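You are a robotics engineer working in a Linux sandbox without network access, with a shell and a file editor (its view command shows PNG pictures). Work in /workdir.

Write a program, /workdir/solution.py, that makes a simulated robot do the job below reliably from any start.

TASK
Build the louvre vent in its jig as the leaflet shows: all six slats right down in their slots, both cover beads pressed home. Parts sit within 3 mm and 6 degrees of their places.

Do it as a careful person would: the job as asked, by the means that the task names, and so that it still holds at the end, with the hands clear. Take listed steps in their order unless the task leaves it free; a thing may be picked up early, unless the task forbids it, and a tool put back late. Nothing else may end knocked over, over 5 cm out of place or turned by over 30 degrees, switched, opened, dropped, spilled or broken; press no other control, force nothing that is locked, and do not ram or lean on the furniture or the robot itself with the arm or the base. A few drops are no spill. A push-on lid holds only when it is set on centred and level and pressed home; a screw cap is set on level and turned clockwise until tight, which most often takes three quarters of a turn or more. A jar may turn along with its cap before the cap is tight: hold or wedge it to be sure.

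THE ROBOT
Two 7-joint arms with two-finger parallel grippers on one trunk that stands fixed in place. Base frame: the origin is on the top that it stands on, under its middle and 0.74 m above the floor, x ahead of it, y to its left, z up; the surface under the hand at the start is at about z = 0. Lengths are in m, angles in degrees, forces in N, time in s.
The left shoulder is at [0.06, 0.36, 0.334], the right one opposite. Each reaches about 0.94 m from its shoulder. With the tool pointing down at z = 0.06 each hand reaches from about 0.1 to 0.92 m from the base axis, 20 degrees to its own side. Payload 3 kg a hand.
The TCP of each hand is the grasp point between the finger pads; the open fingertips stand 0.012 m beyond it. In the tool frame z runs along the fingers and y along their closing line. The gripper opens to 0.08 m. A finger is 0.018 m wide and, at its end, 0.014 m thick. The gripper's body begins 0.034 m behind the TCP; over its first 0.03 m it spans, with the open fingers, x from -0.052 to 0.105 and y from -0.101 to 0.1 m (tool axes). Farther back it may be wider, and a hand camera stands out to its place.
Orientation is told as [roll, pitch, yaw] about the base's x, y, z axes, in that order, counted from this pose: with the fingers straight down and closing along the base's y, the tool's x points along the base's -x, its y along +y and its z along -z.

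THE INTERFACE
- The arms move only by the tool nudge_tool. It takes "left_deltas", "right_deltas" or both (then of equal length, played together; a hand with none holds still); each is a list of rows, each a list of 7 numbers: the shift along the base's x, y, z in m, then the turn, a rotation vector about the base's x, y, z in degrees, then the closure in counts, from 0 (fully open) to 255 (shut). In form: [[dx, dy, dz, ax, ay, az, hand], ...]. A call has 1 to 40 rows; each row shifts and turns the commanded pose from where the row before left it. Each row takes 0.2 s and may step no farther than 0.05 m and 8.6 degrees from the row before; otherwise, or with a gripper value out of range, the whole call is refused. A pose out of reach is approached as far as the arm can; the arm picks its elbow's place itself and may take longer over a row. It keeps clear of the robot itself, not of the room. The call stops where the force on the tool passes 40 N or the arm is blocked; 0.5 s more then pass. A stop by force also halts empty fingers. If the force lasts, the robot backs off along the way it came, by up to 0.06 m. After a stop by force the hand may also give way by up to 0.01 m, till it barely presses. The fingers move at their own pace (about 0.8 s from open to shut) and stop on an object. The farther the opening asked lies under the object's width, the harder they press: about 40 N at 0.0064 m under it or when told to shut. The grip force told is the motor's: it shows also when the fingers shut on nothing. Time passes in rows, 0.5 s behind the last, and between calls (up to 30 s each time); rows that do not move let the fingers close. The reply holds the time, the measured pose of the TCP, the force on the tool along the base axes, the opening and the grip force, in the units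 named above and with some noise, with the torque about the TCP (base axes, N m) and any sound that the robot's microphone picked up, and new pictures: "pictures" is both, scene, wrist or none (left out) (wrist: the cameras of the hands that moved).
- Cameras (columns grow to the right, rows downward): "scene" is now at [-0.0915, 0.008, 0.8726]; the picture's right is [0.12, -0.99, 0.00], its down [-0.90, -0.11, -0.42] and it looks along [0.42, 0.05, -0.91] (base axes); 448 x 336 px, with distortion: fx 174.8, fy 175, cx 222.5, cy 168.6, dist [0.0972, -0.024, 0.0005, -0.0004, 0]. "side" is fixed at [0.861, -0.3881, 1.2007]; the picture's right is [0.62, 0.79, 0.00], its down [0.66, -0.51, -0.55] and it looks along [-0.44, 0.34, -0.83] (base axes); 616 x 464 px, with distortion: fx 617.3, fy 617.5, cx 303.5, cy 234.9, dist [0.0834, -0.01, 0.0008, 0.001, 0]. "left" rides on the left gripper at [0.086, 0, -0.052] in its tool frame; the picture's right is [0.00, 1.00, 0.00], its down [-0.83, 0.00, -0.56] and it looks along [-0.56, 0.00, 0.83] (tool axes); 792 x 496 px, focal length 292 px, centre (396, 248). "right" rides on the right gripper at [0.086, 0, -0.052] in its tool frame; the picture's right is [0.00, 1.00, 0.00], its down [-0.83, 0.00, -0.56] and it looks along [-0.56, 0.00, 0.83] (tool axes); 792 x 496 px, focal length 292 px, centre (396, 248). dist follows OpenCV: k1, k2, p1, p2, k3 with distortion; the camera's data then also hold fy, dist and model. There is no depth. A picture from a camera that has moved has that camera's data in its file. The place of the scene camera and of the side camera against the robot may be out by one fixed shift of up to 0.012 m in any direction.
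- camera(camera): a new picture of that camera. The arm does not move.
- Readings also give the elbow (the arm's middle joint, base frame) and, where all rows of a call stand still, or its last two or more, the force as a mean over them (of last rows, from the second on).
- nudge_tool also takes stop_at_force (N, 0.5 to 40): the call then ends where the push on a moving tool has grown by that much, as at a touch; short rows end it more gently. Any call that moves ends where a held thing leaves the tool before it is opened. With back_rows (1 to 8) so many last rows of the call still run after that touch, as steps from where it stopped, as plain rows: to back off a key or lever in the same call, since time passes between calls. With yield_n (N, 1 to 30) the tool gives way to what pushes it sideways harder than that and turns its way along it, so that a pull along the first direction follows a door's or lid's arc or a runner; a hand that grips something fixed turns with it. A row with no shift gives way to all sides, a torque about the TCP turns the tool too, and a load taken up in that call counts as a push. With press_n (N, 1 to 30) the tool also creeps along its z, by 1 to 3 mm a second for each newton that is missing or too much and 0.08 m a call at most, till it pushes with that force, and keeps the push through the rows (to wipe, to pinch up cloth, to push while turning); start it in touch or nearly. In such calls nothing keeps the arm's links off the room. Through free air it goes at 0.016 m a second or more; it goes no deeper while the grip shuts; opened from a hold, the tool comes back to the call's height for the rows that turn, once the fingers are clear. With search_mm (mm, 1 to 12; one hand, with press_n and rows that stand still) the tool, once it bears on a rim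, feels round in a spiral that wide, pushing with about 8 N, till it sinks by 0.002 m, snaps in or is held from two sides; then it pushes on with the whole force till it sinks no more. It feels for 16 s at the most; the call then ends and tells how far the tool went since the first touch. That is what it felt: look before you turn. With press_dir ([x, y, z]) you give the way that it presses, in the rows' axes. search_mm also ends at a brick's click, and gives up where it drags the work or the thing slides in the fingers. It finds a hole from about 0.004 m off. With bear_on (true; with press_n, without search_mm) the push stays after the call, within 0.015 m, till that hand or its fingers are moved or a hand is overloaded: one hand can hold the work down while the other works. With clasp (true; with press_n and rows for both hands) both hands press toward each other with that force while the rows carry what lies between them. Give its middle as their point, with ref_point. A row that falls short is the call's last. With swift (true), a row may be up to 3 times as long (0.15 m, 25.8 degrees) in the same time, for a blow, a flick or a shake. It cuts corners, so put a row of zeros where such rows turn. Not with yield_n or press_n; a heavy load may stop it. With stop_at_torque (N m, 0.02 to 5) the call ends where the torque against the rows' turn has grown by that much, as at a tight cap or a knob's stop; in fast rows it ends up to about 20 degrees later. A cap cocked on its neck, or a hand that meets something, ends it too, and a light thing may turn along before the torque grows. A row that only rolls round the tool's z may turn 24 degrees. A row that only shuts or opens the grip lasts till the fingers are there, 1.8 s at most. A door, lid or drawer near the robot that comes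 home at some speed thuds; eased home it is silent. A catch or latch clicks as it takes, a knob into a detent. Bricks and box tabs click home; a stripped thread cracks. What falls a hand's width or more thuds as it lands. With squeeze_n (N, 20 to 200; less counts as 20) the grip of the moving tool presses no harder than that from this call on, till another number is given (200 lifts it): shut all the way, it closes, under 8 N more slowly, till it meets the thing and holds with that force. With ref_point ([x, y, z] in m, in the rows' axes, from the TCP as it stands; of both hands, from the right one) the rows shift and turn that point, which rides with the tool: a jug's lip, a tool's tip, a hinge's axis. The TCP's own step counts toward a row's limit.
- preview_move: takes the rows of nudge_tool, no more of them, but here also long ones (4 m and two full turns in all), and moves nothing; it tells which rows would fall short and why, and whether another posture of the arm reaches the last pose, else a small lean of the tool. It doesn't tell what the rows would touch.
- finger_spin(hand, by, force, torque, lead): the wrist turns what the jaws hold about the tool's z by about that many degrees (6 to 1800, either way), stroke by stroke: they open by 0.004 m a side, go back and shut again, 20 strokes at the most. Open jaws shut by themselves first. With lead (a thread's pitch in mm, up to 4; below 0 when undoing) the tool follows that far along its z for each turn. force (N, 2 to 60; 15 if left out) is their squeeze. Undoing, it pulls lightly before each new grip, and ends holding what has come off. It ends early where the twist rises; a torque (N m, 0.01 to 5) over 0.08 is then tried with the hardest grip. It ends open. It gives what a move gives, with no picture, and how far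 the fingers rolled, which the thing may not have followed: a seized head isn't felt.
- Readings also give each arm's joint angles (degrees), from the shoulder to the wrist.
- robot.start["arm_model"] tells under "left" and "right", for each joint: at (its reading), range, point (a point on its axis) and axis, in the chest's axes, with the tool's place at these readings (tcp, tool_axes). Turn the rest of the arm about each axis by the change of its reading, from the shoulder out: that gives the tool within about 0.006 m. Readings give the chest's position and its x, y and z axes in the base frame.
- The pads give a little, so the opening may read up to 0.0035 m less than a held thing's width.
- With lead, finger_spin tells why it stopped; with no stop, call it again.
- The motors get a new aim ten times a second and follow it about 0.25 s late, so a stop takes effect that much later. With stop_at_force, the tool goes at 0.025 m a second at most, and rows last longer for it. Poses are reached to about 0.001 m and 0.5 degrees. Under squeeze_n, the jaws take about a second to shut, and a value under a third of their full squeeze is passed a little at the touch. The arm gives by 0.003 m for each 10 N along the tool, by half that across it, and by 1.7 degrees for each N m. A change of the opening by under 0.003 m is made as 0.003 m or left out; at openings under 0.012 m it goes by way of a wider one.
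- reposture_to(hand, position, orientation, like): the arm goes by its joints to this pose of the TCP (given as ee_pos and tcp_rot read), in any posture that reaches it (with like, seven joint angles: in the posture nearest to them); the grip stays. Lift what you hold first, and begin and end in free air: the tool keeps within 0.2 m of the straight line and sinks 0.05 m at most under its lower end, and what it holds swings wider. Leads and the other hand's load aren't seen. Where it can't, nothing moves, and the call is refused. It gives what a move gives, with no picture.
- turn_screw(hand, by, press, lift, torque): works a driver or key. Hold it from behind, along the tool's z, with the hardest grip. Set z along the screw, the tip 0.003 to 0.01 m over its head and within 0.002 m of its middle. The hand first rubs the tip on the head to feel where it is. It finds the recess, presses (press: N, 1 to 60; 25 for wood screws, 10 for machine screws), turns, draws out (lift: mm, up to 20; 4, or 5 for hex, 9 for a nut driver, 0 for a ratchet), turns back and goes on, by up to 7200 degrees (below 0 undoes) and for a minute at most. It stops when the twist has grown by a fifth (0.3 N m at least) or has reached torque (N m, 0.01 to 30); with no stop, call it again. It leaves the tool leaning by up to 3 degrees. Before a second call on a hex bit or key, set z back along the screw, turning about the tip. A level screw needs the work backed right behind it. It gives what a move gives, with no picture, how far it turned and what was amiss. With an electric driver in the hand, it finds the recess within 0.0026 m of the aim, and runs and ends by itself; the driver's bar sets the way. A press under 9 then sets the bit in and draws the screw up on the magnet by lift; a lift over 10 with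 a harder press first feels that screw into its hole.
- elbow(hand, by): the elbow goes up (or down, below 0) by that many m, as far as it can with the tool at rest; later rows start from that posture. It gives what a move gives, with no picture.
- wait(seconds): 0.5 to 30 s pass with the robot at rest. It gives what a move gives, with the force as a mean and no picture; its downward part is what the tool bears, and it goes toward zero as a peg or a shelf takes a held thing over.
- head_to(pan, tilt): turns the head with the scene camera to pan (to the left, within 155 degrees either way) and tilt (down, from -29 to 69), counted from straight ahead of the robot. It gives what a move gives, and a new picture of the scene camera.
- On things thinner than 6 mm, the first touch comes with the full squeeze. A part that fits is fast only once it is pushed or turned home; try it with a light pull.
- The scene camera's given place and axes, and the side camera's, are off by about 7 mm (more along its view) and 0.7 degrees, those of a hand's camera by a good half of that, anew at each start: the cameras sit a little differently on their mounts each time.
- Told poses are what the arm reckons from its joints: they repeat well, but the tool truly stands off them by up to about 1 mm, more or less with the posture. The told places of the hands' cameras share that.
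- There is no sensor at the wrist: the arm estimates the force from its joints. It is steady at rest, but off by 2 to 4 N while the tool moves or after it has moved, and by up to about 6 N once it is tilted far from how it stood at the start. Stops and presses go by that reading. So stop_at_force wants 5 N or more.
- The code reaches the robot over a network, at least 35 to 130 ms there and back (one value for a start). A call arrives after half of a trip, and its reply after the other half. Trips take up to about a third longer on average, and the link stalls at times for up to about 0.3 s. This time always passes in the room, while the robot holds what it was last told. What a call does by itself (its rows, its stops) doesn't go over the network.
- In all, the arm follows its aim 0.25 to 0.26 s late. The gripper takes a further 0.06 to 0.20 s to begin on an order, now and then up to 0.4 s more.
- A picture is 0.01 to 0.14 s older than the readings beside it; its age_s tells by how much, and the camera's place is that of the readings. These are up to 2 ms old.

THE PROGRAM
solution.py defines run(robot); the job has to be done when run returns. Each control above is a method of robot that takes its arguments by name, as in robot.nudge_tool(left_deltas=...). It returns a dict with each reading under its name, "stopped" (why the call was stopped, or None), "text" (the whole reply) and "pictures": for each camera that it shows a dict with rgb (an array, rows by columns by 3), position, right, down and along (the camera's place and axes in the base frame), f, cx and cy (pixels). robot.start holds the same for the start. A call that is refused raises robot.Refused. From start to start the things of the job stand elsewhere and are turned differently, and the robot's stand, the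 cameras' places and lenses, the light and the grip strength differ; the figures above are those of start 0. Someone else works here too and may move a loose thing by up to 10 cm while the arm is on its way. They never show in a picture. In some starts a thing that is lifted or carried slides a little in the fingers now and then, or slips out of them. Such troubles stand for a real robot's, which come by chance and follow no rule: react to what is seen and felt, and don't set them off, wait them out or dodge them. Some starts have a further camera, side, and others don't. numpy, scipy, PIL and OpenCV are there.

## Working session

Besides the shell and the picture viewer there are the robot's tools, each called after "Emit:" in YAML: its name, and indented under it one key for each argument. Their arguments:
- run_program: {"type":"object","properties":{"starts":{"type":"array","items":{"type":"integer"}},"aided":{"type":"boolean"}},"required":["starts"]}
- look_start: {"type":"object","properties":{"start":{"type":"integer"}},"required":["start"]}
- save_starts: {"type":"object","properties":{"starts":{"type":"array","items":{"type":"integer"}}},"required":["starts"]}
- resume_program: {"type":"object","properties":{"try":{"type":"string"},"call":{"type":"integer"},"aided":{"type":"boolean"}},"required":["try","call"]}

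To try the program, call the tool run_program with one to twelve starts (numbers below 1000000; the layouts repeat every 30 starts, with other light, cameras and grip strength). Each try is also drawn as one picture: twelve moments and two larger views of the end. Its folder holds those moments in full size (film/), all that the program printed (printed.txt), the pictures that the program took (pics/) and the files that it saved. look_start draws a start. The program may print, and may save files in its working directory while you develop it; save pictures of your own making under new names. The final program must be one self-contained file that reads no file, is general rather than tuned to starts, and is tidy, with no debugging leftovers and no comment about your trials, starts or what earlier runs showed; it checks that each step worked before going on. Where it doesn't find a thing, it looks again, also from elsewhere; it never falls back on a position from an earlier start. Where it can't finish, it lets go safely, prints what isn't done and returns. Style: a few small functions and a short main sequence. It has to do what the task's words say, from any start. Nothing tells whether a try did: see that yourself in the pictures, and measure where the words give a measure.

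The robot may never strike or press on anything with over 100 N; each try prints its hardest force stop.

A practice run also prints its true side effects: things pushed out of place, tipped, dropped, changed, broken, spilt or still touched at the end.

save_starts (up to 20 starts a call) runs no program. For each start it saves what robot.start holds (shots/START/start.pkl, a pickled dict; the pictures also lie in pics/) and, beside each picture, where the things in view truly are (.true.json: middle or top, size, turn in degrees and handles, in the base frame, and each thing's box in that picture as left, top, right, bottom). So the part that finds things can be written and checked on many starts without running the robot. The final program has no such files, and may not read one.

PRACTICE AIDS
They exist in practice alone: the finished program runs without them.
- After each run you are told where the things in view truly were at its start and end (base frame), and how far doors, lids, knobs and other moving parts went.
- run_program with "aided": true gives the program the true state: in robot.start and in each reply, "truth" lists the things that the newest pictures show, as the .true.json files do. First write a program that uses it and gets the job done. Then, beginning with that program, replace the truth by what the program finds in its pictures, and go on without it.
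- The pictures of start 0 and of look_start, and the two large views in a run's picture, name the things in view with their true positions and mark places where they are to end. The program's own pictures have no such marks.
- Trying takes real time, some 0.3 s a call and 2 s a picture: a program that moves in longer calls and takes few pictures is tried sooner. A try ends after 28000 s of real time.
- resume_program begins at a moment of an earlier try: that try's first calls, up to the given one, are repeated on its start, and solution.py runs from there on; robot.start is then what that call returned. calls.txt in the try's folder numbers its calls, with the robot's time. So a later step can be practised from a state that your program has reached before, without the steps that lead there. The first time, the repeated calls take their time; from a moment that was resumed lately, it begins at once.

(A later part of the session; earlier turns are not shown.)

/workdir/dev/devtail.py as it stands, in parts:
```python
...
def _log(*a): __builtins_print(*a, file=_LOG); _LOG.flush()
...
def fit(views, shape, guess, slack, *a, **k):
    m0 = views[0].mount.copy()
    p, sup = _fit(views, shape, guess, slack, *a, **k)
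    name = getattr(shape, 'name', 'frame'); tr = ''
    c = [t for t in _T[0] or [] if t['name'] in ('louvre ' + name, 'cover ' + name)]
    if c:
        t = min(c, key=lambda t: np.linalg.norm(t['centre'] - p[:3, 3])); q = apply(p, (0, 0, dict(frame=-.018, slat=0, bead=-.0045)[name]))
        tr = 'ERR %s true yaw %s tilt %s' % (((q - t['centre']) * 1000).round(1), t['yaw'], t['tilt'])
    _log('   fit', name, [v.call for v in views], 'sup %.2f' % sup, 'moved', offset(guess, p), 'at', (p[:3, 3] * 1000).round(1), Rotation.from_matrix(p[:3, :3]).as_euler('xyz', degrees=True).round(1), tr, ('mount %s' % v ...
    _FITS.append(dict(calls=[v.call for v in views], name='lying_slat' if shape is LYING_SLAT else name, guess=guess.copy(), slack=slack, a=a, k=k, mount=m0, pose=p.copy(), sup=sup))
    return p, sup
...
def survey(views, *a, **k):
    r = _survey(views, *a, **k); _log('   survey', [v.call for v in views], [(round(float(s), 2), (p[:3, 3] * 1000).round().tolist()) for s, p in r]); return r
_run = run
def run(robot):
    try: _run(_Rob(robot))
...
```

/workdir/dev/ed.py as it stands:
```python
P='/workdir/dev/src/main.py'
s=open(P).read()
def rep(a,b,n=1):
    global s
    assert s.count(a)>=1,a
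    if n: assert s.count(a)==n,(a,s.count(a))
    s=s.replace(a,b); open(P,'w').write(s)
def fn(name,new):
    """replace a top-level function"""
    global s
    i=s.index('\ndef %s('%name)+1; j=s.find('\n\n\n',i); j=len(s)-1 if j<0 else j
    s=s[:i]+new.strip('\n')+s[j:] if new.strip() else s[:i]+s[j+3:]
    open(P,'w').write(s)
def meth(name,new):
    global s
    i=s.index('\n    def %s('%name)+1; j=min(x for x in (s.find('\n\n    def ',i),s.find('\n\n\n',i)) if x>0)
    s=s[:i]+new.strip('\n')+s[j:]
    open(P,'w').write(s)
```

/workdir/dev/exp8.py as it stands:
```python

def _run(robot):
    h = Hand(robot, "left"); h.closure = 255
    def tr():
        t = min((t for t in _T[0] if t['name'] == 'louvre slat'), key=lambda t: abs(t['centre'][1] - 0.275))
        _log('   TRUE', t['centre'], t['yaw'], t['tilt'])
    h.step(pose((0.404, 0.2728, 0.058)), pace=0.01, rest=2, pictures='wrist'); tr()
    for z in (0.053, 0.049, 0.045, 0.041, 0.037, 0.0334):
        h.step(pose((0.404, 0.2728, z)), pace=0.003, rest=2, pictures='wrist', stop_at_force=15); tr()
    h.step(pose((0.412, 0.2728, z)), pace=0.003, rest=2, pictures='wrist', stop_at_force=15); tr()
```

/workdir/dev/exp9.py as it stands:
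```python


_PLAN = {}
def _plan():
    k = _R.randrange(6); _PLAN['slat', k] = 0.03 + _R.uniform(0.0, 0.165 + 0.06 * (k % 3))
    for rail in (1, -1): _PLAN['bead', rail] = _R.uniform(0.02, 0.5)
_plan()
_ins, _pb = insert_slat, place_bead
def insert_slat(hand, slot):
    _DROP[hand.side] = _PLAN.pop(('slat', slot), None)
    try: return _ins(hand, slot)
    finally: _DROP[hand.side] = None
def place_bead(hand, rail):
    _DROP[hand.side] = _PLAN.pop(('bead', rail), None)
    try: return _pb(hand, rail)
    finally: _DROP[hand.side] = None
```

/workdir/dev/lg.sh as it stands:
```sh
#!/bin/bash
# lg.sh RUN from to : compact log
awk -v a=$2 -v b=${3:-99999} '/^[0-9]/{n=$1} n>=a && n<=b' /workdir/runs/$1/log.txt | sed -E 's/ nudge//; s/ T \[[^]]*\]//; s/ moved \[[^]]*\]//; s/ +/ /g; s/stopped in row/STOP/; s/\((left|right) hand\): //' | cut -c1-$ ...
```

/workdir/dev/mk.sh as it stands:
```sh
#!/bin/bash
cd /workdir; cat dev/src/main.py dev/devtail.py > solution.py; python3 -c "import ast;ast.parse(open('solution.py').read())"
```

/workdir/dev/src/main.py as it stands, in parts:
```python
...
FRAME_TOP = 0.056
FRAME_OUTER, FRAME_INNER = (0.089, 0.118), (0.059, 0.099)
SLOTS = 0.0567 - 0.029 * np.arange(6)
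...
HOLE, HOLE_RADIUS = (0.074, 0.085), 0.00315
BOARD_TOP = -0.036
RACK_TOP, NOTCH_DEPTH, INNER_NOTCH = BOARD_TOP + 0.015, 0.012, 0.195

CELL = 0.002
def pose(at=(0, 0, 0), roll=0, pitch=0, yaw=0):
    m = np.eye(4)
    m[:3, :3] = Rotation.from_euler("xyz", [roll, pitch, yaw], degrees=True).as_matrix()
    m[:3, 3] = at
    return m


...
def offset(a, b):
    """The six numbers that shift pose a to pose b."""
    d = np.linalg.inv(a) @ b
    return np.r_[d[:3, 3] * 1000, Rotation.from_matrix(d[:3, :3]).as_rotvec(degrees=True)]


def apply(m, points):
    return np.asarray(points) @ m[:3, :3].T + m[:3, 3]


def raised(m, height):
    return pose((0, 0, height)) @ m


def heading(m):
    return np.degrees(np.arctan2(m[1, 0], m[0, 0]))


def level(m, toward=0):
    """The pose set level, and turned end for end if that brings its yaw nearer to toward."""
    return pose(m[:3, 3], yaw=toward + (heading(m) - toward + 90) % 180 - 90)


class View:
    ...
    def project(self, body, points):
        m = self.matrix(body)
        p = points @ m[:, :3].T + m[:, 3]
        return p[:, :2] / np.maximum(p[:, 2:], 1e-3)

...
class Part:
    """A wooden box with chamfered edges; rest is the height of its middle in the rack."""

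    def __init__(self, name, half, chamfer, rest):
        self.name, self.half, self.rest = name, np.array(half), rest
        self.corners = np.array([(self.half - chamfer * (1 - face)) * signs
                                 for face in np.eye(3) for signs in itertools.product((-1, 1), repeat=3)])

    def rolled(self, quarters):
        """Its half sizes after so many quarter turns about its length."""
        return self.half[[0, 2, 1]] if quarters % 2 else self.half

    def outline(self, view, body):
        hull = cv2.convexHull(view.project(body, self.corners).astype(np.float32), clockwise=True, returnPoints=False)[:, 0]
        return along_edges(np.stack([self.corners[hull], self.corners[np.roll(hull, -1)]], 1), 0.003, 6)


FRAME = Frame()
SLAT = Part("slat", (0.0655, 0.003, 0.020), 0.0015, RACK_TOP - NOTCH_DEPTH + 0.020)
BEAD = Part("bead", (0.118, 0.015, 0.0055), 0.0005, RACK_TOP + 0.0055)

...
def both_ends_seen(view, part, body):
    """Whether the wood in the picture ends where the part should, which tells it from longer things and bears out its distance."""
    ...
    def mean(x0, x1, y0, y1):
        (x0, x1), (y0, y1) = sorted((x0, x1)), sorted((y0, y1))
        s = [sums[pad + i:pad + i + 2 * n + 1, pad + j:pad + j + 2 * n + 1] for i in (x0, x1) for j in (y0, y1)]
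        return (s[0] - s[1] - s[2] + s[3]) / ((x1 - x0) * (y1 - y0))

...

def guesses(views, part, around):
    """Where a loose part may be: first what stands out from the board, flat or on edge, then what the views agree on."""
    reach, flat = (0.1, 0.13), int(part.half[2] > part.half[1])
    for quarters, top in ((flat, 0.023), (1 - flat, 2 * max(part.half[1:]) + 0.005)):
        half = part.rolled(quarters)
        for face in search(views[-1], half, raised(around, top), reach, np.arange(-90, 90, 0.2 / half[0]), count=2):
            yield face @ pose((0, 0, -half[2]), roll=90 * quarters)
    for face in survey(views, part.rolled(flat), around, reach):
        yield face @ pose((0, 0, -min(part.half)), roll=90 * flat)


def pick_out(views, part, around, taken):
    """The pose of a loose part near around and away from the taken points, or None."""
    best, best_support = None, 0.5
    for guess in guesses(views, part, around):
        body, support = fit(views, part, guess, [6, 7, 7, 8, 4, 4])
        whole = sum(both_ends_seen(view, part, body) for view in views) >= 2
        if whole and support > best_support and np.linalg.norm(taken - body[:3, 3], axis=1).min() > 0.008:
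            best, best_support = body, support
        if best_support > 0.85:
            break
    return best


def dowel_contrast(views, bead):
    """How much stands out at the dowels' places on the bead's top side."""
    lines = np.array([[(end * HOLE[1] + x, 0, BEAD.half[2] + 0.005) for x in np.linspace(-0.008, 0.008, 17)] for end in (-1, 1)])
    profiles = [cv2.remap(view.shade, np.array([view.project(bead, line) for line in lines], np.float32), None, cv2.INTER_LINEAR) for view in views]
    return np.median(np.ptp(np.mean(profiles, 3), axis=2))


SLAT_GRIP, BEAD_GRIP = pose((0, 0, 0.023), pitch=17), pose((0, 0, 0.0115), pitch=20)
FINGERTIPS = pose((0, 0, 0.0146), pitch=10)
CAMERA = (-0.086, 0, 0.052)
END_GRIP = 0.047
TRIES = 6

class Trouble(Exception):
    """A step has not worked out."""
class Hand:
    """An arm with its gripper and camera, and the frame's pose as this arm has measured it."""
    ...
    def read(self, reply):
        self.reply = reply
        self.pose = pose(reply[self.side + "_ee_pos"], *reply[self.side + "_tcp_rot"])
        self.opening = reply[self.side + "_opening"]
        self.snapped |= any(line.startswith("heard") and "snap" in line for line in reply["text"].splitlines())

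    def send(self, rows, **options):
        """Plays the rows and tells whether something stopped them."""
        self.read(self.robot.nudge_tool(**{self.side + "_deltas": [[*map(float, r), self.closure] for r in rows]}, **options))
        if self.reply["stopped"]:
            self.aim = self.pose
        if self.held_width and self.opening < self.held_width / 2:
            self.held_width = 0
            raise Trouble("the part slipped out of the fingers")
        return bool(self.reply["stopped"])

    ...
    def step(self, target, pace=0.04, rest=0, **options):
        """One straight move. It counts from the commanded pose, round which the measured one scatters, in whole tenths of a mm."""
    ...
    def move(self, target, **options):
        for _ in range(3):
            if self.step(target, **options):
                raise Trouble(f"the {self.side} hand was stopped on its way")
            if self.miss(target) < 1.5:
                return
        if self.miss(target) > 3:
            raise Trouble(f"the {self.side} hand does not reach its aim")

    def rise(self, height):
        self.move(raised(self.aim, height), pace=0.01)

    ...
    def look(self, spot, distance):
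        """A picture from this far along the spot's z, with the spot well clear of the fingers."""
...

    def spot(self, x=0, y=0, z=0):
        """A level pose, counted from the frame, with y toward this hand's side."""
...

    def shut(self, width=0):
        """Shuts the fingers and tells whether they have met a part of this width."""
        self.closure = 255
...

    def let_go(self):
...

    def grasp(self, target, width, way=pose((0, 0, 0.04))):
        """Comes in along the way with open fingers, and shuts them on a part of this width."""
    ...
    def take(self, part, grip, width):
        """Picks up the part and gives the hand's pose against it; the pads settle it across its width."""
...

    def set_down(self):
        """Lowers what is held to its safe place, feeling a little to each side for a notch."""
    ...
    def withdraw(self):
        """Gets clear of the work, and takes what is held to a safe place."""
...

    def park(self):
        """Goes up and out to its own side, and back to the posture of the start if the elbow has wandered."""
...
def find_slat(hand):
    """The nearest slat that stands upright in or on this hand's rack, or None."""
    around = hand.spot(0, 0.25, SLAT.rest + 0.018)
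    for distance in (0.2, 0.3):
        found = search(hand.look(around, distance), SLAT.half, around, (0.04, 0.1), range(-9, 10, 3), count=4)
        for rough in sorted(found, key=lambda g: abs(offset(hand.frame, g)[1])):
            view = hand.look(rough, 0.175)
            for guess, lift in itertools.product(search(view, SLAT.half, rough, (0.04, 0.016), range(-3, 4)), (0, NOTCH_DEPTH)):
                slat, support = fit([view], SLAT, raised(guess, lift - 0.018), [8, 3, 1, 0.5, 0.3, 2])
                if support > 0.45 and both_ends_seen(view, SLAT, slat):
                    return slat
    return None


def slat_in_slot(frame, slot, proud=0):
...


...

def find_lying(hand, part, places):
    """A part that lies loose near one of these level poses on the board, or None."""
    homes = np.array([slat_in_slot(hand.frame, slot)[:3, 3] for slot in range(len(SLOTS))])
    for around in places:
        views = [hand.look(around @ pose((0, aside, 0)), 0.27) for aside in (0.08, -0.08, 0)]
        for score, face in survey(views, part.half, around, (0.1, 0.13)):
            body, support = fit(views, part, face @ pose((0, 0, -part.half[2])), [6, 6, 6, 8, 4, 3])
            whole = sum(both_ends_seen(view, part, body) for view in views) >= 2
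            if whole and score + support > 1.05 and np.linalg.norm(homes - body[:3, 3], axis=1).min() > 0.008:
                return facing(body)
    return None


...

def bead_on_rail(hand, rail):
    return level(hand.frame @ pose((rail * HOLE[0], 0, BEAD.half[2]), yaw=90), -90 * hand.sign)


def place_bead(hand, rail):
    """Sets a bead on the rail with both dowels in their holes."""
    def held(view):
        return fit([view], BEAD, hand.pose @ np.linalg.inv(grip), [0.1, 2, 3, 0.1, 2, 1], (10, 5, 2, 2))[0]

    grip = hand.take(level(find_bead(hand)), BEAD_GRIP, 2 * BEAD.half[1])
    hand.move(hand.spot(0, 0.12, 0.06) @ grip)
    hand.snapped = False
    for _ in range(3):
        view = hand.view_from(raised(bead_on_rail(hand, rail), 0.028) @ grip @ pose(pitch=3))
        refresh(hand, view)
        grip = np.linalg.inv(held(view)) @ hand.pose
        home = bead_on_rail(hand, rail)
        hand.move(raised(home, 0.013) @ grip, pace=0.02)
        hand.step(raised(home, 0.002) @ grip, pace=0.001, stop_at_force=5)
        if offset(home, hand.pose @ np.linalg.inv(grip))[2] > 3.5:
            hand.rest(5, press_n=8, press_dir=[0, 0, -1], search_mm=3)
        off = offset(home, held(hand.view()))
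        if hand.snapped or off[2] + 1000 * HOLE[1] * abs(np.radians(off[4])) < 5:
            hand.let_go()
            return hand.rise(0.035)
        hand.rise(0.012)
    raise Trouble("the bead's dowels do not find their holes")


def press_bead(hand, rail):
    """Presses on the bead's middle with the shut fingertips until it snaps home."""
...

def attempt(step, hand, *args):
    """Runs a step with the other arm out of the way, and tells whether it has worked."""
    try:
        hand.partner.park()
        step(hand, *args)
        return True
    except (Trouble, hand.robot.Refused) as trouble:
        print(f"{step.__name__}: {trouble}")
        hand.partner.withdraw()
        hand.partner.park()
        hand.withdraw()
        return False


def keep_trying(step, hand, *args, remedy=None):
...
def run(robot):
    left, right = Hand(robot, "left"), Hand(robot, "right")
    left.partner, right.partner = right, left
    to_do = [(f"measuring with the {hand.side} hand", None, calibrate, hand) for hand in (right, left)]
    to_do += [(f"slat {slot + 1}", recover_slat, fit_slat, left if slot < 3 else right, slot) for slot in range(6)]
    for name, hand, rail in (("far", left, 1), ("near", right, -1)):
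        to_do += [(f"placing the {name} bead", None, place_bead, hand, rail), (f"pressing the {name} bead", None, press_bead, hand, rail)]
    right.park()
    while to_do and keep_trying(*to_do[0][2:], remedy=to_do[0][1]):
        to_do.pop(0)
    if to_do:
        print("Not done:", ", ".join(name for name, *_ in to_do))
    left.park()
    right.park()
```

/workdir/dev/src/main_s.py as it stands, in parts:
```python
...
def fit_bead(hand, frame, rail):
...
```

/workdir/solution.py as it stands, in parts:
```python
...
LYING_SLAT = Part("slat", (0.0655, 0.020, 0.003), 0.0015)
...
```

View /workdir/shots/200/pics/000_side.png

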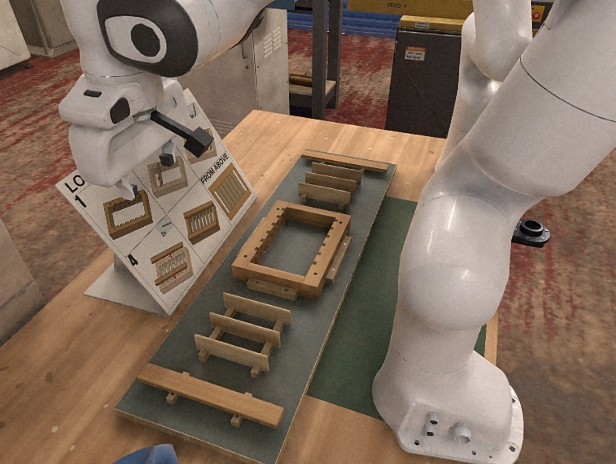

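```bash
cd /workdir/dev; python3 - <<'EOF'
import ed
from ed import rep, fn, meth
rep('''RACK_TOP, NOTCH_DEPTH, INNER_NOTCH = BOARD_TOP + 0.015, 0.012, 0.195
''','''RACK_TOP, NOTCH_DEPTH = BOARD_TOP + 0.015, 0.012
INNER_NOTCH, MID_RACK, BEAD_BLOCKS = 0.195, 0.22, 0.37
''')
rep('''    """A wooden box with chamfered edges; rest is the height of its middle in the rack."""

    def __init__(self, name, half, chamfer, rest):
        self.name, self.half, self.rest = name, np.array(half), rest
''','''    """A wooden box with chamfered edges; berth is the y and z of its underside where it is put in the rack."""

    def __init__(self, name, half, chamfer, berth):
        self.name, self.half, self.berth = name, np.array(half), berth
''')
rep('0.0015, RACK_TOP - NOTCH_DEPTH + 0.020)','0.0015, (INNER_NOTCH, RACK_TOP - NOTCH_DEPTH))')
rep('0.0005, RACK_TOP + 0.0055)','0.0005, (MID_RACK, RACK_TOP))')
rep('hand.spot(0, 0.25, SLAT.rest + 0.018)','hand.spot(0, 0.25, RACK_TOP - NOTCH_DEPTH + SLAT.half[2] + 0.018)')
rep('''def guesses(views, part, around):
    """Where a loose part may be: first what stands out from the board, flat or on edge, then what the views agree on."""
    reach, flat = (0.1, 0.13), int(part.half[2] > part.half[1])
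''','''def guesses(views, part, around, reach):
    """Where a loose part may be: first what stands out from the board, flat or on edge, then what the views agree on."""
    flat = int(part.half[2] > part.half[1])
''')
fn('pick_out','''
def pick_out(views, part, around, reach, taken):
    """The pose of a loose part within reach of around and away from the taken points, or None."""
    best, best_support = None, 0.5
    for guess in guesses(views, part, around, reach):
        body, support = fit(views, part, guess, [6, 7, 7, 8, 4, 4])
        whole = sum(both_ends_seen(view, part, body) for view in views) >= 2
        if whole and support > best_support and np.linalg.norm(taken - body[:3, 3], axis=1).min() > 0.008:
            best, best_support = body, support
        if best_support > 0.85:
            break
    return best
''')
fn('dowel_contrast','''
def dowels_on_top(views, bead):
    """Whether something stands out at the dowels' places on the bead's +z side."""
    lines = np.array([[(end * HOLE[1] + x, 0, BEAD.half[2] + 0.005) for x in np.linspace(-0.008, 0.008, 17)] for end in (-1, 1)])
    profiles = [cv2.remap(view.shade, np.array([view.project(bead, line) for line in lines], np.float32), None, cv2.INTER_LINEAR)
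                for view in views]
    return np.median(np.ptp(np.mean(profiles, 3), axis=2)) > 0.13
''')
rep('''END_GRIP = 0.047
''','''END_GRIP = 0.012
PLACES = [(0, 0.3), (0, 0.14), (0, -0.04), (0.08, 0.27), (-0.08, 0.27), (0.08, 0.04), (-0.08, 0.04), (0, 0.44)]
''')
rep('''        if self.held_width and self.opening < self.held_width / 2:
            self.held_width = 0
            raise Trouble("the part slipped out of the fingers")
''','''        if self.held_width and self.opening < self.held_width / 2:
            self.held_width = self.opening if self.opening > 0.003 else 0
            raise Trouble("the part has slipped")
''')
s=ed.s
i=s.index('def find_lying('); j=s.index('def bead_on_rail(')
ed.s=s[:i]+'''def find_loose(hand, part, places, taken):
    """The pose of a part that lies near one of these places and away from the taken points, or None."""
    def look_round(spot, distance, reach):
        views = [hand.look(spot @ pose((0, aside, 0)), distance + part.half[0]) for aside in (0.08, -0.08, 0)]
        return views, pick_out(views, part, raised(spot, FRAME_TOP + BOARD_TOP - spot[2, 3]), reach, taken)

    for x, y in places:
        views, body = look_round(hand.spot(x, y, BOARD_TOP), 0.22, (0.1, 0.13))
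        if body is not None:
            views, body = look_round(level(body, -30 * hand.sign), 0.16, (0.02, 0.02))
        if body is not None:
            body = body @ pose(roll=180 * (body[2, 2] < 0))
            return body @ pose(roll=180 * (part is BEAD and dowels_on_top(views, body)))
    return None


def roll_of(body):
    return np.degrees(np.arctan2(body[2, 1], body[2, 2]))


def beside_frame(hand, body):
    """Whether a part lies low down between the frame and the rack, or next to a rail."""
    x, y, z = np.abs(offset(hand.spot(), body)[:3]) / 1000
    return body[2, 3] < FRAME_TOP - 0.01 and (x > FRAME_OUTER[0] or y > FRAME_OUTER[1]) and y < INNER_NOTCH - 0.01


def way_out(hand, part, body):
    """How far a part has to slide for the fingers at its far end to be clear of the frame and the bead, as x, y, z."""
    walls = [(hand.spot(), FRAME_OUTER)] * beside_frame(hand, body) + [(hand.spot(0, BEAD_BLOCKS), BEAD.half[:2])] * (part is SLAT)
    fingers = apply(body @ pose(roll=-roll_of(body)), [(part.half[0] - END_GRIP - 0.013, y, 0) for y in np.linspace(-0.045, 0.045, 7)])
    for way in np.outer(np.arange(0, 0.15, 0.004), np.round(body[:3, 0]) * (1, 1, 0)):
        if all(np.any(np.abs(fingers + way - wall[:3, 3])[:, :2] > half, axis=1).all() for wall, half in walls):
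            return way
    return np.zeros(3)


def draw_out(hand, part, body, way):
    """Slides a part by the fingertips on its upper side."""
    x, y, z = apply(body, (part.half[0] - 0.03, 0, 0))
    above, lowest = (pose((x, y, height), yaw=heading(body)) @ FINGERTIPS for height in (z + 0.04, FRAME_TOP + BOARD_TOP - 0.0006))
    hand.shut()
    hand.move(above)
    if hand.step(lowest, pace=0.002, stop_at_force=9):
        hand.step(pose(way * (1 + 0.008 / np.linalg.norm(way))) @ hand.pose, pace=0.003, press_n=8, press_dir=[0, 0, -1])
    hand.rise(0.06)


def take_by_end(hand, part, body, quarters):
    """Picks up a part, however it is rolled, at its far or its raised end. Gives the hand's pose against it, roll aside."""
    half, unrolled = part.rolled(quarters), body @ pose(roll=-roll_of(body))
    along = (-1 if body[2, 0] < -0.15 else 1) * (half[0] - END_GRIP)
    shoulder = apply(body @ pose(roll=-90 * quarters), [(along, side * half[1], half[2]) for side in (-1, 1)])[:, 2].min()
    tips = max(shoulder - min(2 * half[2] - 0.0005, 0.01), FRAME_TOP + BOARD_TOP + 0.0005)
    target = pose((*apply(body, (along, 0, 0))[:2], tips + 0.0134), pitch=10, yaw=heading(body))
    return hand.take(unrolled, np.linalg.inv(unrolled) @ target, 2 * half[1])


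def hand_over(hand, grip, half):
    """The other hand takes the part over by its other two sides, which gives it these half sizes. Gives that hand's pose against it."""
    other, end = hand.partner, np.sign(grip[0, 3])
    offered = pose((hand.frame[0, 3] + 0.07 + 0.05 * end - grip[0, 3], 0, 0.17), roll=-45 * hand.sign)
    other_grip = pose((grip[0, 3] - 0.1 * end, 0, 0.6 * half[2]), pitch=20 if end < 0 else 0)
    target = offered @ pose(roll=90 * hand.sign) @ other_grip
    back = (offered @ pose(roll=90 * hand.sign))[:3, 2]
    hand.move(offered @ grip)
    other.move(pose(0.15 * back) @ target)
    other.grasp(target, 2 * half[1], way=pose(0.05 * back))
    hand.let_go()
    return other_grip


def put_in_rack(hand, part, body):
    """Brings a loose part to the rack, a quarter turn round if it lies on a wrong side, or first slides it to where it can be gripped."""
    way, quarters = way_out(hand, part, body), round(roll_of(body) / 90)
    if way.any():
        draw_out(hand, part, body, way)
        return False
    holder, half = hand, part.rolled(quarters + 1 if quarters else 0)
    berth = hand.spot(0, part.berth[0], part.berth[1] + half[2])
    grip = take_by_end(hand, part, body, quarters)
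    if quarters:
        holder, grip = hand.partner, hand_over(hand, grip, half)
        berth = holder.frame @ np.linalg.inv(hand.frame) @ berth
    holder.safe_place = berth @ grip
    if quarters:
        hand.move(hand.aim @ pose((0, 0, 0.1)), pace=0.02)
        hand.park()
    holder.set_down()
    hand.partner.park()
    return True


def recover_slat(hand):
    """Brings a fallen slat back to the rack: at once from the frame, from elsewhere when the rack is empty and leaves room."""
    places = PLACES if find_slat(hand) is None else [(0, 0)]
    homes = np.array([slat_in_slot(hand.frame, slot)[:3, 3] for slot in range(len(SLOTS))])
    for _ in range(TRIES):
        slat = find_loose(hand, SLAT, places, homes)
        if slat is None or put_in_rack(hand, SLAT, slat):
            return
        x, y = offset(hand.spot(), slat)[:2] / 1000
        places = [(x + 0.05, y * hand.sign)] + places


def find_bead(hand, rail):
    """A bead that lies level with its dowels down; one that doesn't is laid so in the rack first."""
    taken = apply(hand.frame, [(x * HOLE[0], 0, -BEAD.half[2]) for x in (-1, 1)])
    taken = np.vstack([taken, bead_on_rail(hand, -rail)[:3, 3]])
    for _ in range(TRIES):
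        bead = find_loose(hand, BEAD, PLACES, taken)
        if bead is None:
            break
        if abs(roll_of(bead)) < 8 and abs(bead[2, 0]) < 0.03 and not beside_frame(hand, bead):
            return level(bead, -30 * hand.sign)
        put_in_rack(hand, BEAD, bead)
    raise Trouble("no bead is to be had")


'''+s[j:]
open(ed.P,'w').write(ed.s)
rep('''def place_bead(hand, rail):''','''def place_bead(hand, bead, rail):''')
rep('hand.take(level(find_bead(hand)), BEAD_GRIP','hand.take(bead, BEAD_GRIP')
rep('''    hand.snapped = False
    for _ in range(3):''','''    for _ in range(3):''')
rep('''def attempt(''','''def fit_bead(hand, rail):
    if not hand.snapped:
        bead = find_bead(hand, rail)
        if np.linalg.norm(bead[:3, 3] - bead_on_rail(hand, rail)[:3, 3]) > 0.005:
            place_bead(hand, bead, rail)
    press_bead(hand, rail)


def attempt(''')
rep('''    for name, hand, rail in (("far", left, 1), ("near", right, -1)):
        to_do += [(f"placing the {name} bead", None, place_bead, hand, rail), (f"pressing the {name} bead", None, press_bead, hand, rail)]
''','''    to_do += [("the far bead", None, fit_bead, left, 1), ("the near bead", None, fit_bead, right, -1)]
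''')
EOF
python3 - <<'EOF'
p='/workdir/dev/devtail.py'; s=open(p).read()
s=s.replace("name='lying_slat' if shape is LYING_SLAT else name","name=name")
s=s.replace("[(round(float(s), 2), (p[:3, 3] * 1000).round().tolist()) for s, p in r]","[(p[:3, 3] * 1000).round().tolist() for p in r]")
s=s.replace("_run = run\n","""_fl = find_loose
def find_loose(hand, part, *a):
    r = _fl(hand, part, *a)
    _log('   LOOSE', part.name, None if r is None else (offset(hand.spot(), r)[:3].round(), Rotation.from_matrix(r[:3, :3]).as_euler('xyz', degrees=True).round())); return r
_run = run
""")
open(p,'w').write(s)
p='/workdir/dev/exp9.py'; s=open(p).read()
s=s.replace("def place_bead(hand, rail):","def place_bead(hand, bead, rail):").replace("_pb(hand, rail)","_pb(hand, bead, rail)")
open(p,'w').write(s)
open('/workdir/dev/exp10.py','w').write('''

def _run(robot):
    left, right = Hand(robot, "left"), Hand(robot, "right")
    left.partner, right.partner = right, left
    for hand in (left, right): hand.withdraw(); hand.park()
    import pickle
    for hand in (left, right): keep_trying(calibrate, hand)
    for hand, rail in _JOBS(left, right): _log('RESULT', keep_trying(fit_bead, hand, rail))
    left.park(); right.park()
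''')
EOF
./mk.sh; ./lg.sh 026_start179 120 175 | grep -v "fit slat" | cut -c1-170; echo; ./lg.sh 026_start153 128 150 | cut -c1-170
```

```text
120 r t236 n7 g255 pictu [ 423. -179.8 181.7] [0.1, 20.8, 0.2] F [-2.9, -0.1, 1.3] op0.0 [ 3 0 20 141 9 59 17] 
 search 120 [[362.0, -223.0]]
121 r t237 n4 g255 pictu [ 423.6 -222.4 157. ] [0.1, 20.8, 0.2] F [-3.2, -0.1, 0.7] op0.0 [ 1 1 18 144 7 55 13] 
 search 121 [[361.0, -226.0]]
122 r t239 n5 g172 [ 361.5 -225.8 106.6] [-0.2, 16.9, -0.1] F [-0.2, -1.3, 0.2] op25.9 [ 3 -1 19 158 10 39 13] 
123 r t241 n11 g172 stop_ [ 362. -225. 65.6] [-0.2, 16.9, -0.1] F [-1.1, -0.3, -0.8] op25.9 [ 3 8 18 157 7 31 15] 
124 r t243 n1 g255 [ 362. -225. 65.7] [-0.2, 16.9, -0.1] F [-0.8, -0.3, -0.7] op5.0 [ 3 8 18 158 7 31 15] 
125 r t245 n7 g255 [ 361.7 -225.3 131.4] [-0.2, 16.9, -0.1] F [-1.8, -2.1, -2.8] op5.0 [ 3 -6 19 158 12 44 13] 
126 r t246 n7 g255 pictu [375. -46.5 110. ] [32.7, 16.9, 10.3] F [-2.7, -2.3, -1.0] op5.0 [ 10 12 26 144 56 38 -18] 
 fit frame [126] sup 0.95 at [361. 70.3 56.4] [ 0.1 -0. 0.1] ERR [ 1. -0.7 0.4] true yaw -90.0 tilt 0 
127 r t248 n1 g255 [361.8 -45.7 98.3] [32.2, 14.3, 9.2] F [-0.5, -1.7, -0.3] op5.0 [ 11 12 28 146 61 33 -22] 
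128 r t251 n16 g255 stop_ [361.5 -35.3 87.7] [32.3, 14.5, 9.2] F [-2.9, -2.8, -0.2] op5.0 [ 8 16 32 145 61 31 -22] 
129 r t252 n1 g191 [361.7 -34.7 87.3] [32.3, 14.5, 9.2] F [-2.6, -2.0, -0.2] op20.2 [ 8 16 32 145 61 30 -22] 
130 r t253 n2 g191 [361.7 -34.7 87.3] [32.3, 14.5, 9.2] F [-2.6, -2.1, -0.1] op20.2 [ 8 16 32 145 61 30 -22] 
131 r t254 n1 g255 [361.6 -34.7 87.2] [32.3, 14.5, 9.2] F [-2.8, -2.0, -0.1] op0.0 [ 8 16 32 145 61 30 -22] 
132 r t256 n4 g255 [361.6 -34.4 117.8] [32.3, 14.4, 9.2] F [-1.7, -2.5, -1.4] op0.0 [ 8 10 32 146 59 35 -18] 
133 r t258 n6 g255 pictu [422.6 -17.8 157. ] [0.0, 21.1, 0.0] F [-3.6, -0.1, -0.4] op0.0 [ 19 16 21 125 9 57 34] 
 fit frame [133] sup 0.99 at [361.3 70.6 56.4] [ 0.1 -0. 0.1] ERR [ 1.3 -0.4 0.4] true yaw -90.0 tilt 0 
 SLOT 5 proud -0.0 sups 0.76 0.75 0.00 0.26 0.27 0.27 0.00 0.00 0.00 ERR [ 1.4 -0.8 0.4] true yaw -90.0 tilt 46
134 r t259 n3 g255 [422.5 -18.3 269.8] [0.1, 21.0, -0.1] F [-2.3, 0.2, -1.2] op0.0 [ 17 5 22 120 12 72 34] 
135 r t262 n11 g255 [ 419.5 -439.9 340.2] [0.1, 17.3, 0.2] F [-2.8, 1.7, -0.5] op0.0 [ -5 -21 -6 137 -5 81 -8] 
136 l t263 n5 g255 pictu [422.3 399.9 262.1] [0.1, 20.8, 0.0] F [-1.6, 0.7, -0.2] op0.0 [-22 -15 17 142 2 72 -8] 
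 search 136 [[360.0, 439.0]]
137 l t265 n6 g255 pictu [421.2 538.8 241.8] [0.1, 20.8, 0.0] F [2.1, -0.8, -1.2] op0.0 [-30 -7 7 138 -8 68 -19] 
138 l t267 n7 g255 pictu [421.2 339.4 242.7] [0.1, 20.8, 0.0] F [-1.3, 0.6, -0.7] op0.0 [-20 -14 22 144 6 70 -2] 
139 l t269 n5 g255 pictu [421.5 439.7 242.4] [-0.1, 21.3, -0.2] F [0.4, -2.6, 1.2] op0.0 [-26 -12 15 143 -1 69 -11] 
 fit bead [137, 138, 139] sup 0.91 at [360.3 440.2 37.1] [-0.3 -0.2 0. ] ERR [ 0.3 0.2 -0.4] true yaw 0.0 tilt 0 
 fit bead [137, 138, 139] sup 0.68 at [361.4 439.7 36.5] [-29.5 0.1 -0.1] ERR [ 1.4 -2.5 -0.4] true yaw 0.0 tilt 0 
 fit bead [137, 138, 139] sup 0.62 at [361.8 440. 37.8] [33.4 -0.2 0. ] ERR [1.8 2.5 1.1] true yaw 0.0 tilt 0 
140 l t271 n7 g95 [360.7 439.8 89. ] [-0.2, 20.2, -0.2] F [-0.3, 0.0, -0.7] op50.0 [-27 2 13 159 -8 40 -7] 
141 l t274 n11 g95 stop_ [360.9 440.4 57.5] [-0.3, 20.2, -0.3] F [0.3, 0.6, 0.3] op50.0 [-27 8 12 158 -12 34 -4] STOP 11 TOUCH
142 l t275 n1 g47 [360.9 440.3 57.4] [-0.2, 20.2, -0.2] F [0.0, 0.7, -0.3] op64.8 [-27 8 12 158 -12 34 -4] 
143 l t276 n5 g47 [360. 440.4 97.2] [-0.2, 20.1, -0.3] F [0.9, -0.5, -1.2] op64.8 [-26 0 13 159 -7 41 -8] 
## place_bead: the fingers did not close on the part
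144 r t278 n3 g255 [ 419.6 -439.2 360.6] [0.0, 17.2, 0.2] F [-3.2, 0.0, -2.1] op0.0 [ -5 -22 -5 135 -5 84 -8] 
145 r t278 n1 g255 [ 419.5 -439.3 360.3] [0.0, 17.3, 0.2] F [-3.2, -0.2, -2.1] op0.0 [ -5 -22 -5 135 -5 84 -8] 
146 r t279 n1 g255 [ 419.7 -439.7 340.1] [0.0, 17.3, 0.2] F [-3.4, -1.2, 0.2] op0.0 [ -5 -21 -6 137 -5 81 -8] 
147 l t280 n3 g47 [360. 440.7 126.2] [-0.2, 20.1, -0.2] F [1.0, -0.9, -0.9] op64.8 [-26 -6 13 159 -4 46 -10] 
148 l t282 n6 g47 pictu [421.6 400.1 262.6] [0.4, 20.7, 0.5] F [-0.6, 0.1, 0.1] op64.8 [-21 -15 15 143 1 72 -7] 
 search 148 [[378.0, 405.0]]
149 l t284 n5 g47 pictu [438.9 505.5 242.3] [0.2, 20.8, 0.4] F [0.6, -1.2, -1.4] op64.8 [-27 -6 8 137 -6 69 -15] 
150 l t286 n8 g47 pictu [438.8 304.8 242.6] [0.2, 20.8, 0.4] F [0.6, -0.3, -1.0] op64.8 [-14 -10 20 141 6 70 3] 
151 l t288 n5 g47 pictu [439. 405.1 242.7] [0.1, 20.8, -0.2] F [0.3, -1.6, 0.1] op64.8 [-19 -10 13 141 0 69 -7] 
 fit bead [149, 150, 151] sup 0.60 at [377.6 406.1 31.8] [ 1. -0. -0.1] ERR [-1.4 -1.8 -1.7] true yaw 0.0 tilt 34 
 fit bead [149, 150, 151] sup 0.60 at [378. 406.1 25. ] [-33.7 0. -0.1] ERR [-1. -4.4 -7.8] true yaw 0.0 tilt 34 
 fit bead [149, 150, 151] sup 0.94 at [379.6 405.6 32.9] [36.8 -0. -0.1] ERR [0.6 0.3 0.3] true yaw 0.0 tilt 34 
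152 l t290 n7 g95 [379.7 405.2 84.1] [-0.1, 20.2, -0.2] F [0.0, -0.2, -0.4] op50.0 [-19 4 12 156 -5 40 -3] 
153 l t293 n10 g95 stop_ [379.2 405. 44.2] [-0.1, 20.3, -0.2] F [0.1, -0.5, 1.0] op50.0 [-23 13 14 155 -11 33 1] 
154 l t294 n1 g255 [380.3 405.6 46. ] [0.0, 19.9, -0.2] F [-0.4, -0.2, 6.2] op11.2 [-23 12 14 155 -11 33 1] 
155 l t295 n1 g171 [380.2 405.6 46. ] [-0.1, 19.9, -0.3] F [-0.8, 0.7, 0.6] op25.9 [-23 12 14 155 -11 33 1] 
156 l t297 n4 g171 [379.3 405.8 84.5] [-0.1, 19.9, -0.2] F [1.0, -0.6, 0.0] op25.9 [-24 4 16 157 -6 39 -3] 
## place_bead: the fingers did not close on the part
157 r t298 n3 g255 [ 419.5 -439.5 360.5] [0.0, 17.2, 0.2] F [-1.6, -1.2, -0.1] op0.0 [ -5 -22 -5 135 -5 84 -8] 
158 r t299 n1 g255 [ 419.4 -439.6 360.2] [0.0, 17.3, 0.2] F [-1.8, -1.0, 0.0] op0.0 [ -5 -22 -5 135 -5 84 -8] 
159 r t299 n1 g255 [ 419.9 -439.5 340. ] [0.0, 17.3, 0.2] F [-2.6, 1.2, 0.5] op0.0 [ -5 -21 -6 137 -5 81 -8] 
160 l t301 n5 g171 [379.2 405.6 125.9] [-0.1, 19.9, -0.3] F [-0.2, -0.8, 0.1] op25.9 [-23 -4 16 157 -2 47 -6] 
161 l t303 n6 g171 pictu [422.2 400.1 262.5] [0.0, 20.8, 0.1] F [0.0, -0.3, 0.1] op25.9 [-21 -15 15 142 1 72 -8] 
 search 161 []
162 l t304 n4 g171 pictu [422.8 400.2 342.4] [0.1, 20.8, 0.2] F [0.2, -0.5, -0.1] op25.9 [-20 -20 14 135 2 85 -9] 
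 search 162 []
163 l t307 n7 g171 pictu [421.9 219.7 312. ] [0.1, 20.8, 0.1] F [-0.1, -0.3, 0.7] op25.9 [-12 -16 28 135 13 80 10] 
 search 163 [[437.0, 71.0], [282.0, 72.0]]
164 l t310 n14 g171 pictu [537.6 9.8 242.5] [0.1, 21.3, -90.0] F [-0.4, 1.1, -0.6] op25.9 [ 5 26 41 101 -33 77 -31] 
165 l t313 n8 g171 pictu [337.6 9.9 241.9] [0.1, 21.3, -89.9] F [1.3, -1.3, -1.8] op25.9 [ 5 -1 51 131 -12 68 -28] 
166 l t314 n5 g171 pictu [437.6 9.6 242.5] [0.1, 21.3, -89.9] F [-0.4, -2.2, 0.2] op25.9 [ 4 13 46 118 -24 71 -28] 
 fit bead [164, 165, 166] sup 0.27 at [438.9 66.4 40.8] [ -0.2 0.1 -90. ] ERR [ 58.9 -343.6 1.3] true yaw 0.0 tilt 90 
 fit bead [164, 165, 166] sup 0.29 at [434.8 65.8 36.4] [-31.9 -0. -90.1] ERR [ 52.4 -344.2 -2.4] true yaw 0.0 tilt 90 
 fit bead [164, 165, 166] sup 0.31 at [440.4 66.5 37.4] [ 34.6 0.1 -90. ] ERR [ 63. -343.5 -1.3] true yaw 0.0 tilt 90 
167 l t320 n25 g171 pictu [205.3 126.4 243.8] [0.0, 20.7, 73.8] F [-1.6, -0.8, 0.1] op25.9 [-13 -99 59 174 80 109 72] left hand out of reach, approached as far as the arm
168 l t321 n4 g171 pictu [205.1 126.5 243.7] [0.1, 20.8, 74.3] F [-1.8, -0.9, 0.1] op25.9 [-12 -99 59 174 80 109 73] left hand out of reach, approached as far as the arm 
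169 l t321 n4 g171 pictu [205.1 126.4 244.3] [0.4, 20.8, 75.2] F [-1.4, -0.9, 0.1] op25.9 [-13 -99 59 174 80 109 74] left hand out of reach, approached as far as the arm 
## place_bead: the left hand does not reach its aim
170 r t322 n3 g255 [ 419.4 -439.5 360.7] [0.0, 17.2, 0.2] F [-2.4, 1.3, -0.7] op0.0 [ -5 -22 -5 135 -5 84 -8] 
171 r t323 n1 g255 [ 419.4 -439.5 360.4] [0.0, 17.3, 0.2] F [-2.3, 1.3, -0.9] op0.0 [ -5 -22 -5 135 -5 84 -8] 
172 r t324 n1 g255 [ 419.6 -439.3 340.4] [0.0, 17.3, 0.2] F [-1.8, -0.5, -0.5] op0.0 [ -5 -21 -6 137 -5 81 -8] 
173 l t325 n2 g171 [204.9 126. 264.5] [0.4, 20.8, 75.3] F [-0.8, -1.0, -0.4] op25.9 [-12 -95 54 172 75 107 74] 
174 l t328 n12 g171 pictu [421.8 400.3 262.8] [0.0, 20.7, 0.0] F [0.4, -0.3, -0.2] op25.9 [-63 -25 55 142 16 75 -21] 
 search 174 []
175 l t330 n4 g171 pictu [421.9 400. 342.3] [0.1, 20.9, 0.0] F [-0.1, -0.9, -1.0] op25.9 [-61 -31 49 134 16 88 -24] 
 search 175 []

128 r t260 n3 g255 [421.4 -18.5 270.6] [0.0, 20.6, -0.1] F [-1.4, -1.4, 0.2] op0.0 [ 27 4 12 121 13 72 34] 
129 r t264 n11 g255 [ 420.3 -439.5 340.2] [0.1, 17.0, 0.0] F [-0.6, 0.5, -0.3] op0.0 [ 3 -22 -13 137 -7 81 -6] 
130 l t265 n5 g255 pictu [421.2 400.7 262.3] [0.0, 21.1, 0.1] F [-1.2, 0.0, 0.0] op0.0 [-17 -14 12 142 0 73 -7] 
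 search 130 [[360.0, 440.0]]
131 l t268 n6 g255 pictu [420.7 539.9 242.3] [0.0, 21.1, 0.1] F [-2.0, -2.3, -0.6] op0.0 [-25 -7 2 138 -8 68 -18] 
132 l t270 n8 g255 pictu [421.5 339.8 243.1] [0.0, 21.0, 0.1] F [-0.9, -2.1, -0.5] op0.0 [-15 -13 18 144 5 70 -1] 
133 l t271 n5 g255 pictu [421.3 440. 242.5] [0.0, 21.0, 0.1] F [-1.0, -1.4, -1.7] op0.0 [-21 -12 10 143 -2 69 -10] 
 fit bead [131, 132, 133] sup 0.91 at [360.5 439.8 37.1] [-0. -0.1 0.1] ERR [ 0.5 -0.2 -0.4] true yaw 0.0 tilt 0 
 fit bead [131, 132, 133] sup 0.63 at [361.5 439.3 36.4] [-28.9 -0.1 0.1] ERR [ 1.5 -2.9 -0.5] true yaw 0.0 tilt 0 
 fit bead [131, 132, 133] sup 0.60 at [362.1 439.6 37.8] [35.2 -0.2 0.1] ERR [2.1 2.2 1.1] true yaw 0.0 tilt 0 
134 l t274 n7 g95 [360.4 440. 88.9] [0.1, 19.9, 0.2] F [-1.7, -0.4, -1.6] op50.4 [-22 2 9 159 -8 39 -7] 
135 l t276 n11 g95 stop_ [360.3 439.5 48.6] [0.1, 19.9, 0.2] F [-0.7, -1.3, 0.0] op50.4 [-22 10 7 158 -12 32 -3] 
136 l t278 n1 g255 [360.2 439.5 48.6] [0.1, 19.9, 0.2] F [-0.6, -1.6, 1.1] op29.1 [-22 10 7 158 -12 32 -3] 
137 l t280 n7 g255 [360.1 439.6 113.9] [0.1, 19.9, 0.2] F [-3.0, -1.1, -2.7] op29.1 [-22 -4 9 159 -6 44 -8] 
138 l t282 n5 g95 [359.2 261.7 124.2] [0.2, 19.9, 0.3] F [-0.4, 1.9, -0.7] op50.1 [ -5 -5 22 158 10 46 8] 
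 DROP
139 l t284 n1 g255 [359.9 261.6 124. ] [0.0, 19.9, 0.2] F [-0.2, 1.9, -1.1] op0.0 [ -6 -5 22 158 10 46 8] 
## place_bead: the part slipped out of the fingers
140 r t286 n3 g255 [ 420. -439.7 360. ] [0.1, 17.0, 0.0] F [-2.4, 0.6, 2.1] op0.0 [ 3 -23 -13 135 -7 84 -6] 
141 r t286 n1 g255 [ 420. -439.6 360. ] [0.1, 17.0, 0.0] F [-2.4, 0.8, 2.0] op0.0 [ 3 -23 -13 135 -7 84 -6] 
142 r t287 n1 g255 [ 420.2 -439.5 339.6] [0.1, 17.1, 0.0] F [-1.6, -1.5, 2.3] op0.0 [ 3 -22 -13 137 -7 81 -6] 
143 l t288 n2 g255 [360.1 261.8 143.7] [0.0, 19.9, 0.2] F [-0.9, 0.2, -1.5] op0.0 [ -5 -9 22 158 11 50 7] 
144 l t290 n7 g255 pictu [421.7 401.6 262.2] [-0.2, 20.8, 0.1] F [-0.2, -1.2, 1.0] op0.0 [-18 -14 12 143 1 72 -7] 
 search 144 [[382.0, 404.0]]
145 l t292 n5 g255 pictu [444.4 504.1 241.8] [-0.2, 20.8, 0.1] F [-1.6, -0.9, -0.2] op0.0 [-23 -5 5 136 -6 69 -15] 
146 l t294 n8 g255 pictu [444.9 303.9 242.7] [-0.3, 21.2, 0.1] F [-2.2, 1.9, -0.8] op0.0 [-10 -8 17 139 5 70 4] 
147 l t296 n5 g255 pictu [443.9 404. 242.2] [-0.3, 21.2, 0.1] F [-3.0, -2.1, -0.3] op0.0 [-16 -8 10 140 0 70 -6] 
 fit bead [145, 146, 147] sup 0.49 at [381.9 402.1 37. ] [-0.8 -0.1 0.3] ERR [20.9 1. -3.5] true yaw 0.0 tilt 152 
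 fit bead [145, 146, 147] sup 0.54 at [377.2 402.9 26.4] [-31.8 -0.1 0.3] ERR [ 16.2 -0.4 -13.4] true yaw 0.0 tilt 152 
 fit bead [145, 146, 147] sup 0.71 at [381.6 402.8 33. ] [32.5 -0. 0.3] ERR [20.6 4.2 -6.8] true yaw 0.0 tilt 152 
148 l t298 n5 g255 pictu [420.9 400.9 342.1] [0.1, 21.2, 0.3] F [-1.6, 0.0, 0.0] op0.0 [-18 -20 12 135 1 85 -8] 
 search 148 [[306.0, 402.0]]
149 l t300 n6 g255 pictu [364.1 503.8 243.2] [-0.2, 21.0, 2.3] F [0.4, -1.4, -1.1] op0.0 [-25 -18 3 150 -6 68 -16] 
150 l t302 n7 g255 pictu [371.7 303.5 242.5] [-0.1, 21.0, 2.3] F [0.0, 1.0, -1.8] op0.0 [ -9 -22 17 152 10 70 3] 
```

```bash
cd /workdir/dev; python3 summ.py 026; grep -n "DROP" -B1 /workdir/runs/026_start1{52,58,64}/log.txt | grep -v DROP | cut -c1-130
cat > exp10.py <<'E'


import os as _os
def _run(robot):
    left, right = Hand(robot, "left"), Hand(robot, "right")
    left.partner, right.partner = right, left
    for hand in (left, right): hand.withdraw(); hand.park()
    for hand in (left, right): keep_trying(calibrate, hand)
    for hand, rail in [dict(l=(left, 1), r=(right, -1))[c] for c in _JOBS]: _log('RESULT', keep_trying(fit_bead, hand, rail))
    left.park(); right.park()
E
./mk.sh; cat exp10.py >> ../solution.py; echo "_JOBS='l'" >> ../solution.py
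```

```text
152 p0.0 p0.2 [fit_slat: slat does not enter its slot @63] 11/17 p-0.1 DROP [fit_slat: slip @105] p-0.1 p0.0 13/17 p0.4 DROP [place_bead: slip @173] snap DROP @208 [place_bead: fingers did not close on part @220] [place_bead: no loose bead @233] @246 @259 @272 [Not done: placing near bead, pressing near bead @276]
153 p-0.2 p-0.1 p-0.2 DROP [fit_slat: slip @73] p-0.0 p-0.0 p0.1 DROP [place_bead: slip @139] [place_bead: no loose bead @158] @177 @196 @215 @234 [Not done: placing far bead, pressing far bead, placing near bead, pressing near bead @238]
157 p-0.2 p-0.1 p0.2 p-0.1 DROP [fit_slat: slip @89] p-0.2 p-0.1 DROP [place_bead: slip @140] snap DROP @175 SEARCH snap
158 p-0.2 p-0.2 p-0.1 [fit_slat: slip @72] p-0.1 p-0.1 p0.1 DROP [place_bead: slip @138] snap DROP @174 [place_bead: no loose bead @187] @200 @213 @226 @239 [Not done: placing near bead, pressing near bead @243]
163 p-0.3 p-0.2 p-0.1 12/16 7/12 6/12 [fit_slat: slat does not enter its slot @80] p-0.2 DROP [fit_slat: slip @118] 12/16 p-0.3 [fit_slat: no upright slat @150] drag repos p-0.1 [place_bead: slip @215] snap DROP @252 SEARCH snap LIMIT@275
164 DROP [fit_slat: slip @27] p-0.1 12/17 p0.1 [fit_slat: no upright slat @71] drag drag p0.0 p0.2 p0.1 p0.5 snap DROP [place_bead: slip @214] [press_bead: bead has not snapped home @241] @249 @257 @265 @273 @281 [Not done: pressing near bead @285]
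178 DROP [fit_slat: slip @27] p-0.3 p10.7 p-0.2 [fit_slat: no upright slat @75] drag drag [recover_slat: fingers did not close on part @106] [fit_slat: no upright slat @113] [recover_slat: fingers did not close on part @126] [fit_slat: no upright slat @133] [recover_slat: fingers did not close on part @146] [fit_slat: no upright slat @153] [recover_slat: fingers did not close on part @166] [fit_slat: no upright slat @173] [recover_slat: fingers did not close on part @186] [fit_slat: no upright slat @193] [recover_slat: fingers did not close on part @206] [Not done: slat 3, slat 4, slat 5, slat 6, placing far bead, pressing far bead, placing near bead, pressing near bead @210]
179 p-0.2 DROP [fit_slat: slip @41] p-0.0 p-0.2 p-0.2 p18.8 p-0.1 p-0.0 [place_bead: fingers did not close on part @143] @156 reach@167 reach@168 reach@169 [place_bead: left hand does not reach its aim @169] [place_bead: no loose bead @182] @195 @208 [Not done: placing far bead, pressing far bead, placing near bead, pressing near bead @212] repos
/workdir/runs/026_start152/log.txt-170-104 r nudge t216 n4 g172  [325.  -39.7 110.9] [32.5, 16.7, 10.7] F [0.1, -1.3, 1.3] T [0.15
--
/workdir/runs/026_start152/log.txt-280-172 l nudge t355 n6 g95  [310.4 175.4 126.5] [0.1, 20.2, 0.1] F [-1.5, 1.5, 0.5] T [-0.31, 
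--
/workdir/runs/026_start152/log.txt-328-207 r nudge t421 n4 g95  [ 309.5 -208.   122.2] [-0.2, 19.9, 0.1] F [0.2, -0.2, 1.5] T [0.0
--
/workdir/runs/026_start158/log.txt-226-137 l nudge t278 n4 g95  [310.4 248.2 122. ] [0.2, 20.2, 0.3] F [-1.4, -1.2, -0.4] T [0.08,
--
/workdir/runs/026_start158/log.txt-275-173 r nudge t348 n11 g95  [243.1  10.1 102.7] [-0.1, 22.9, 82.7] F [2.4, -1.4, -0.1] T [0.1
--
/workdir/runs/026_start164/log.txt-49-26 l nudge t59 n5 g172  [374.4 147.4 110. ] [32.9, 17.1, 11.0] F [0.2, 1.5, 1.3] T [-0.22, 0
--
/workdir/runs/026_start164/log.txt-322-213 r nudge t488 n5 g95  [359.  -70.8 123.1] [-0.2, 20.0, -0.1] F [0.5, -0.7, 0.1] T [-0.05
```

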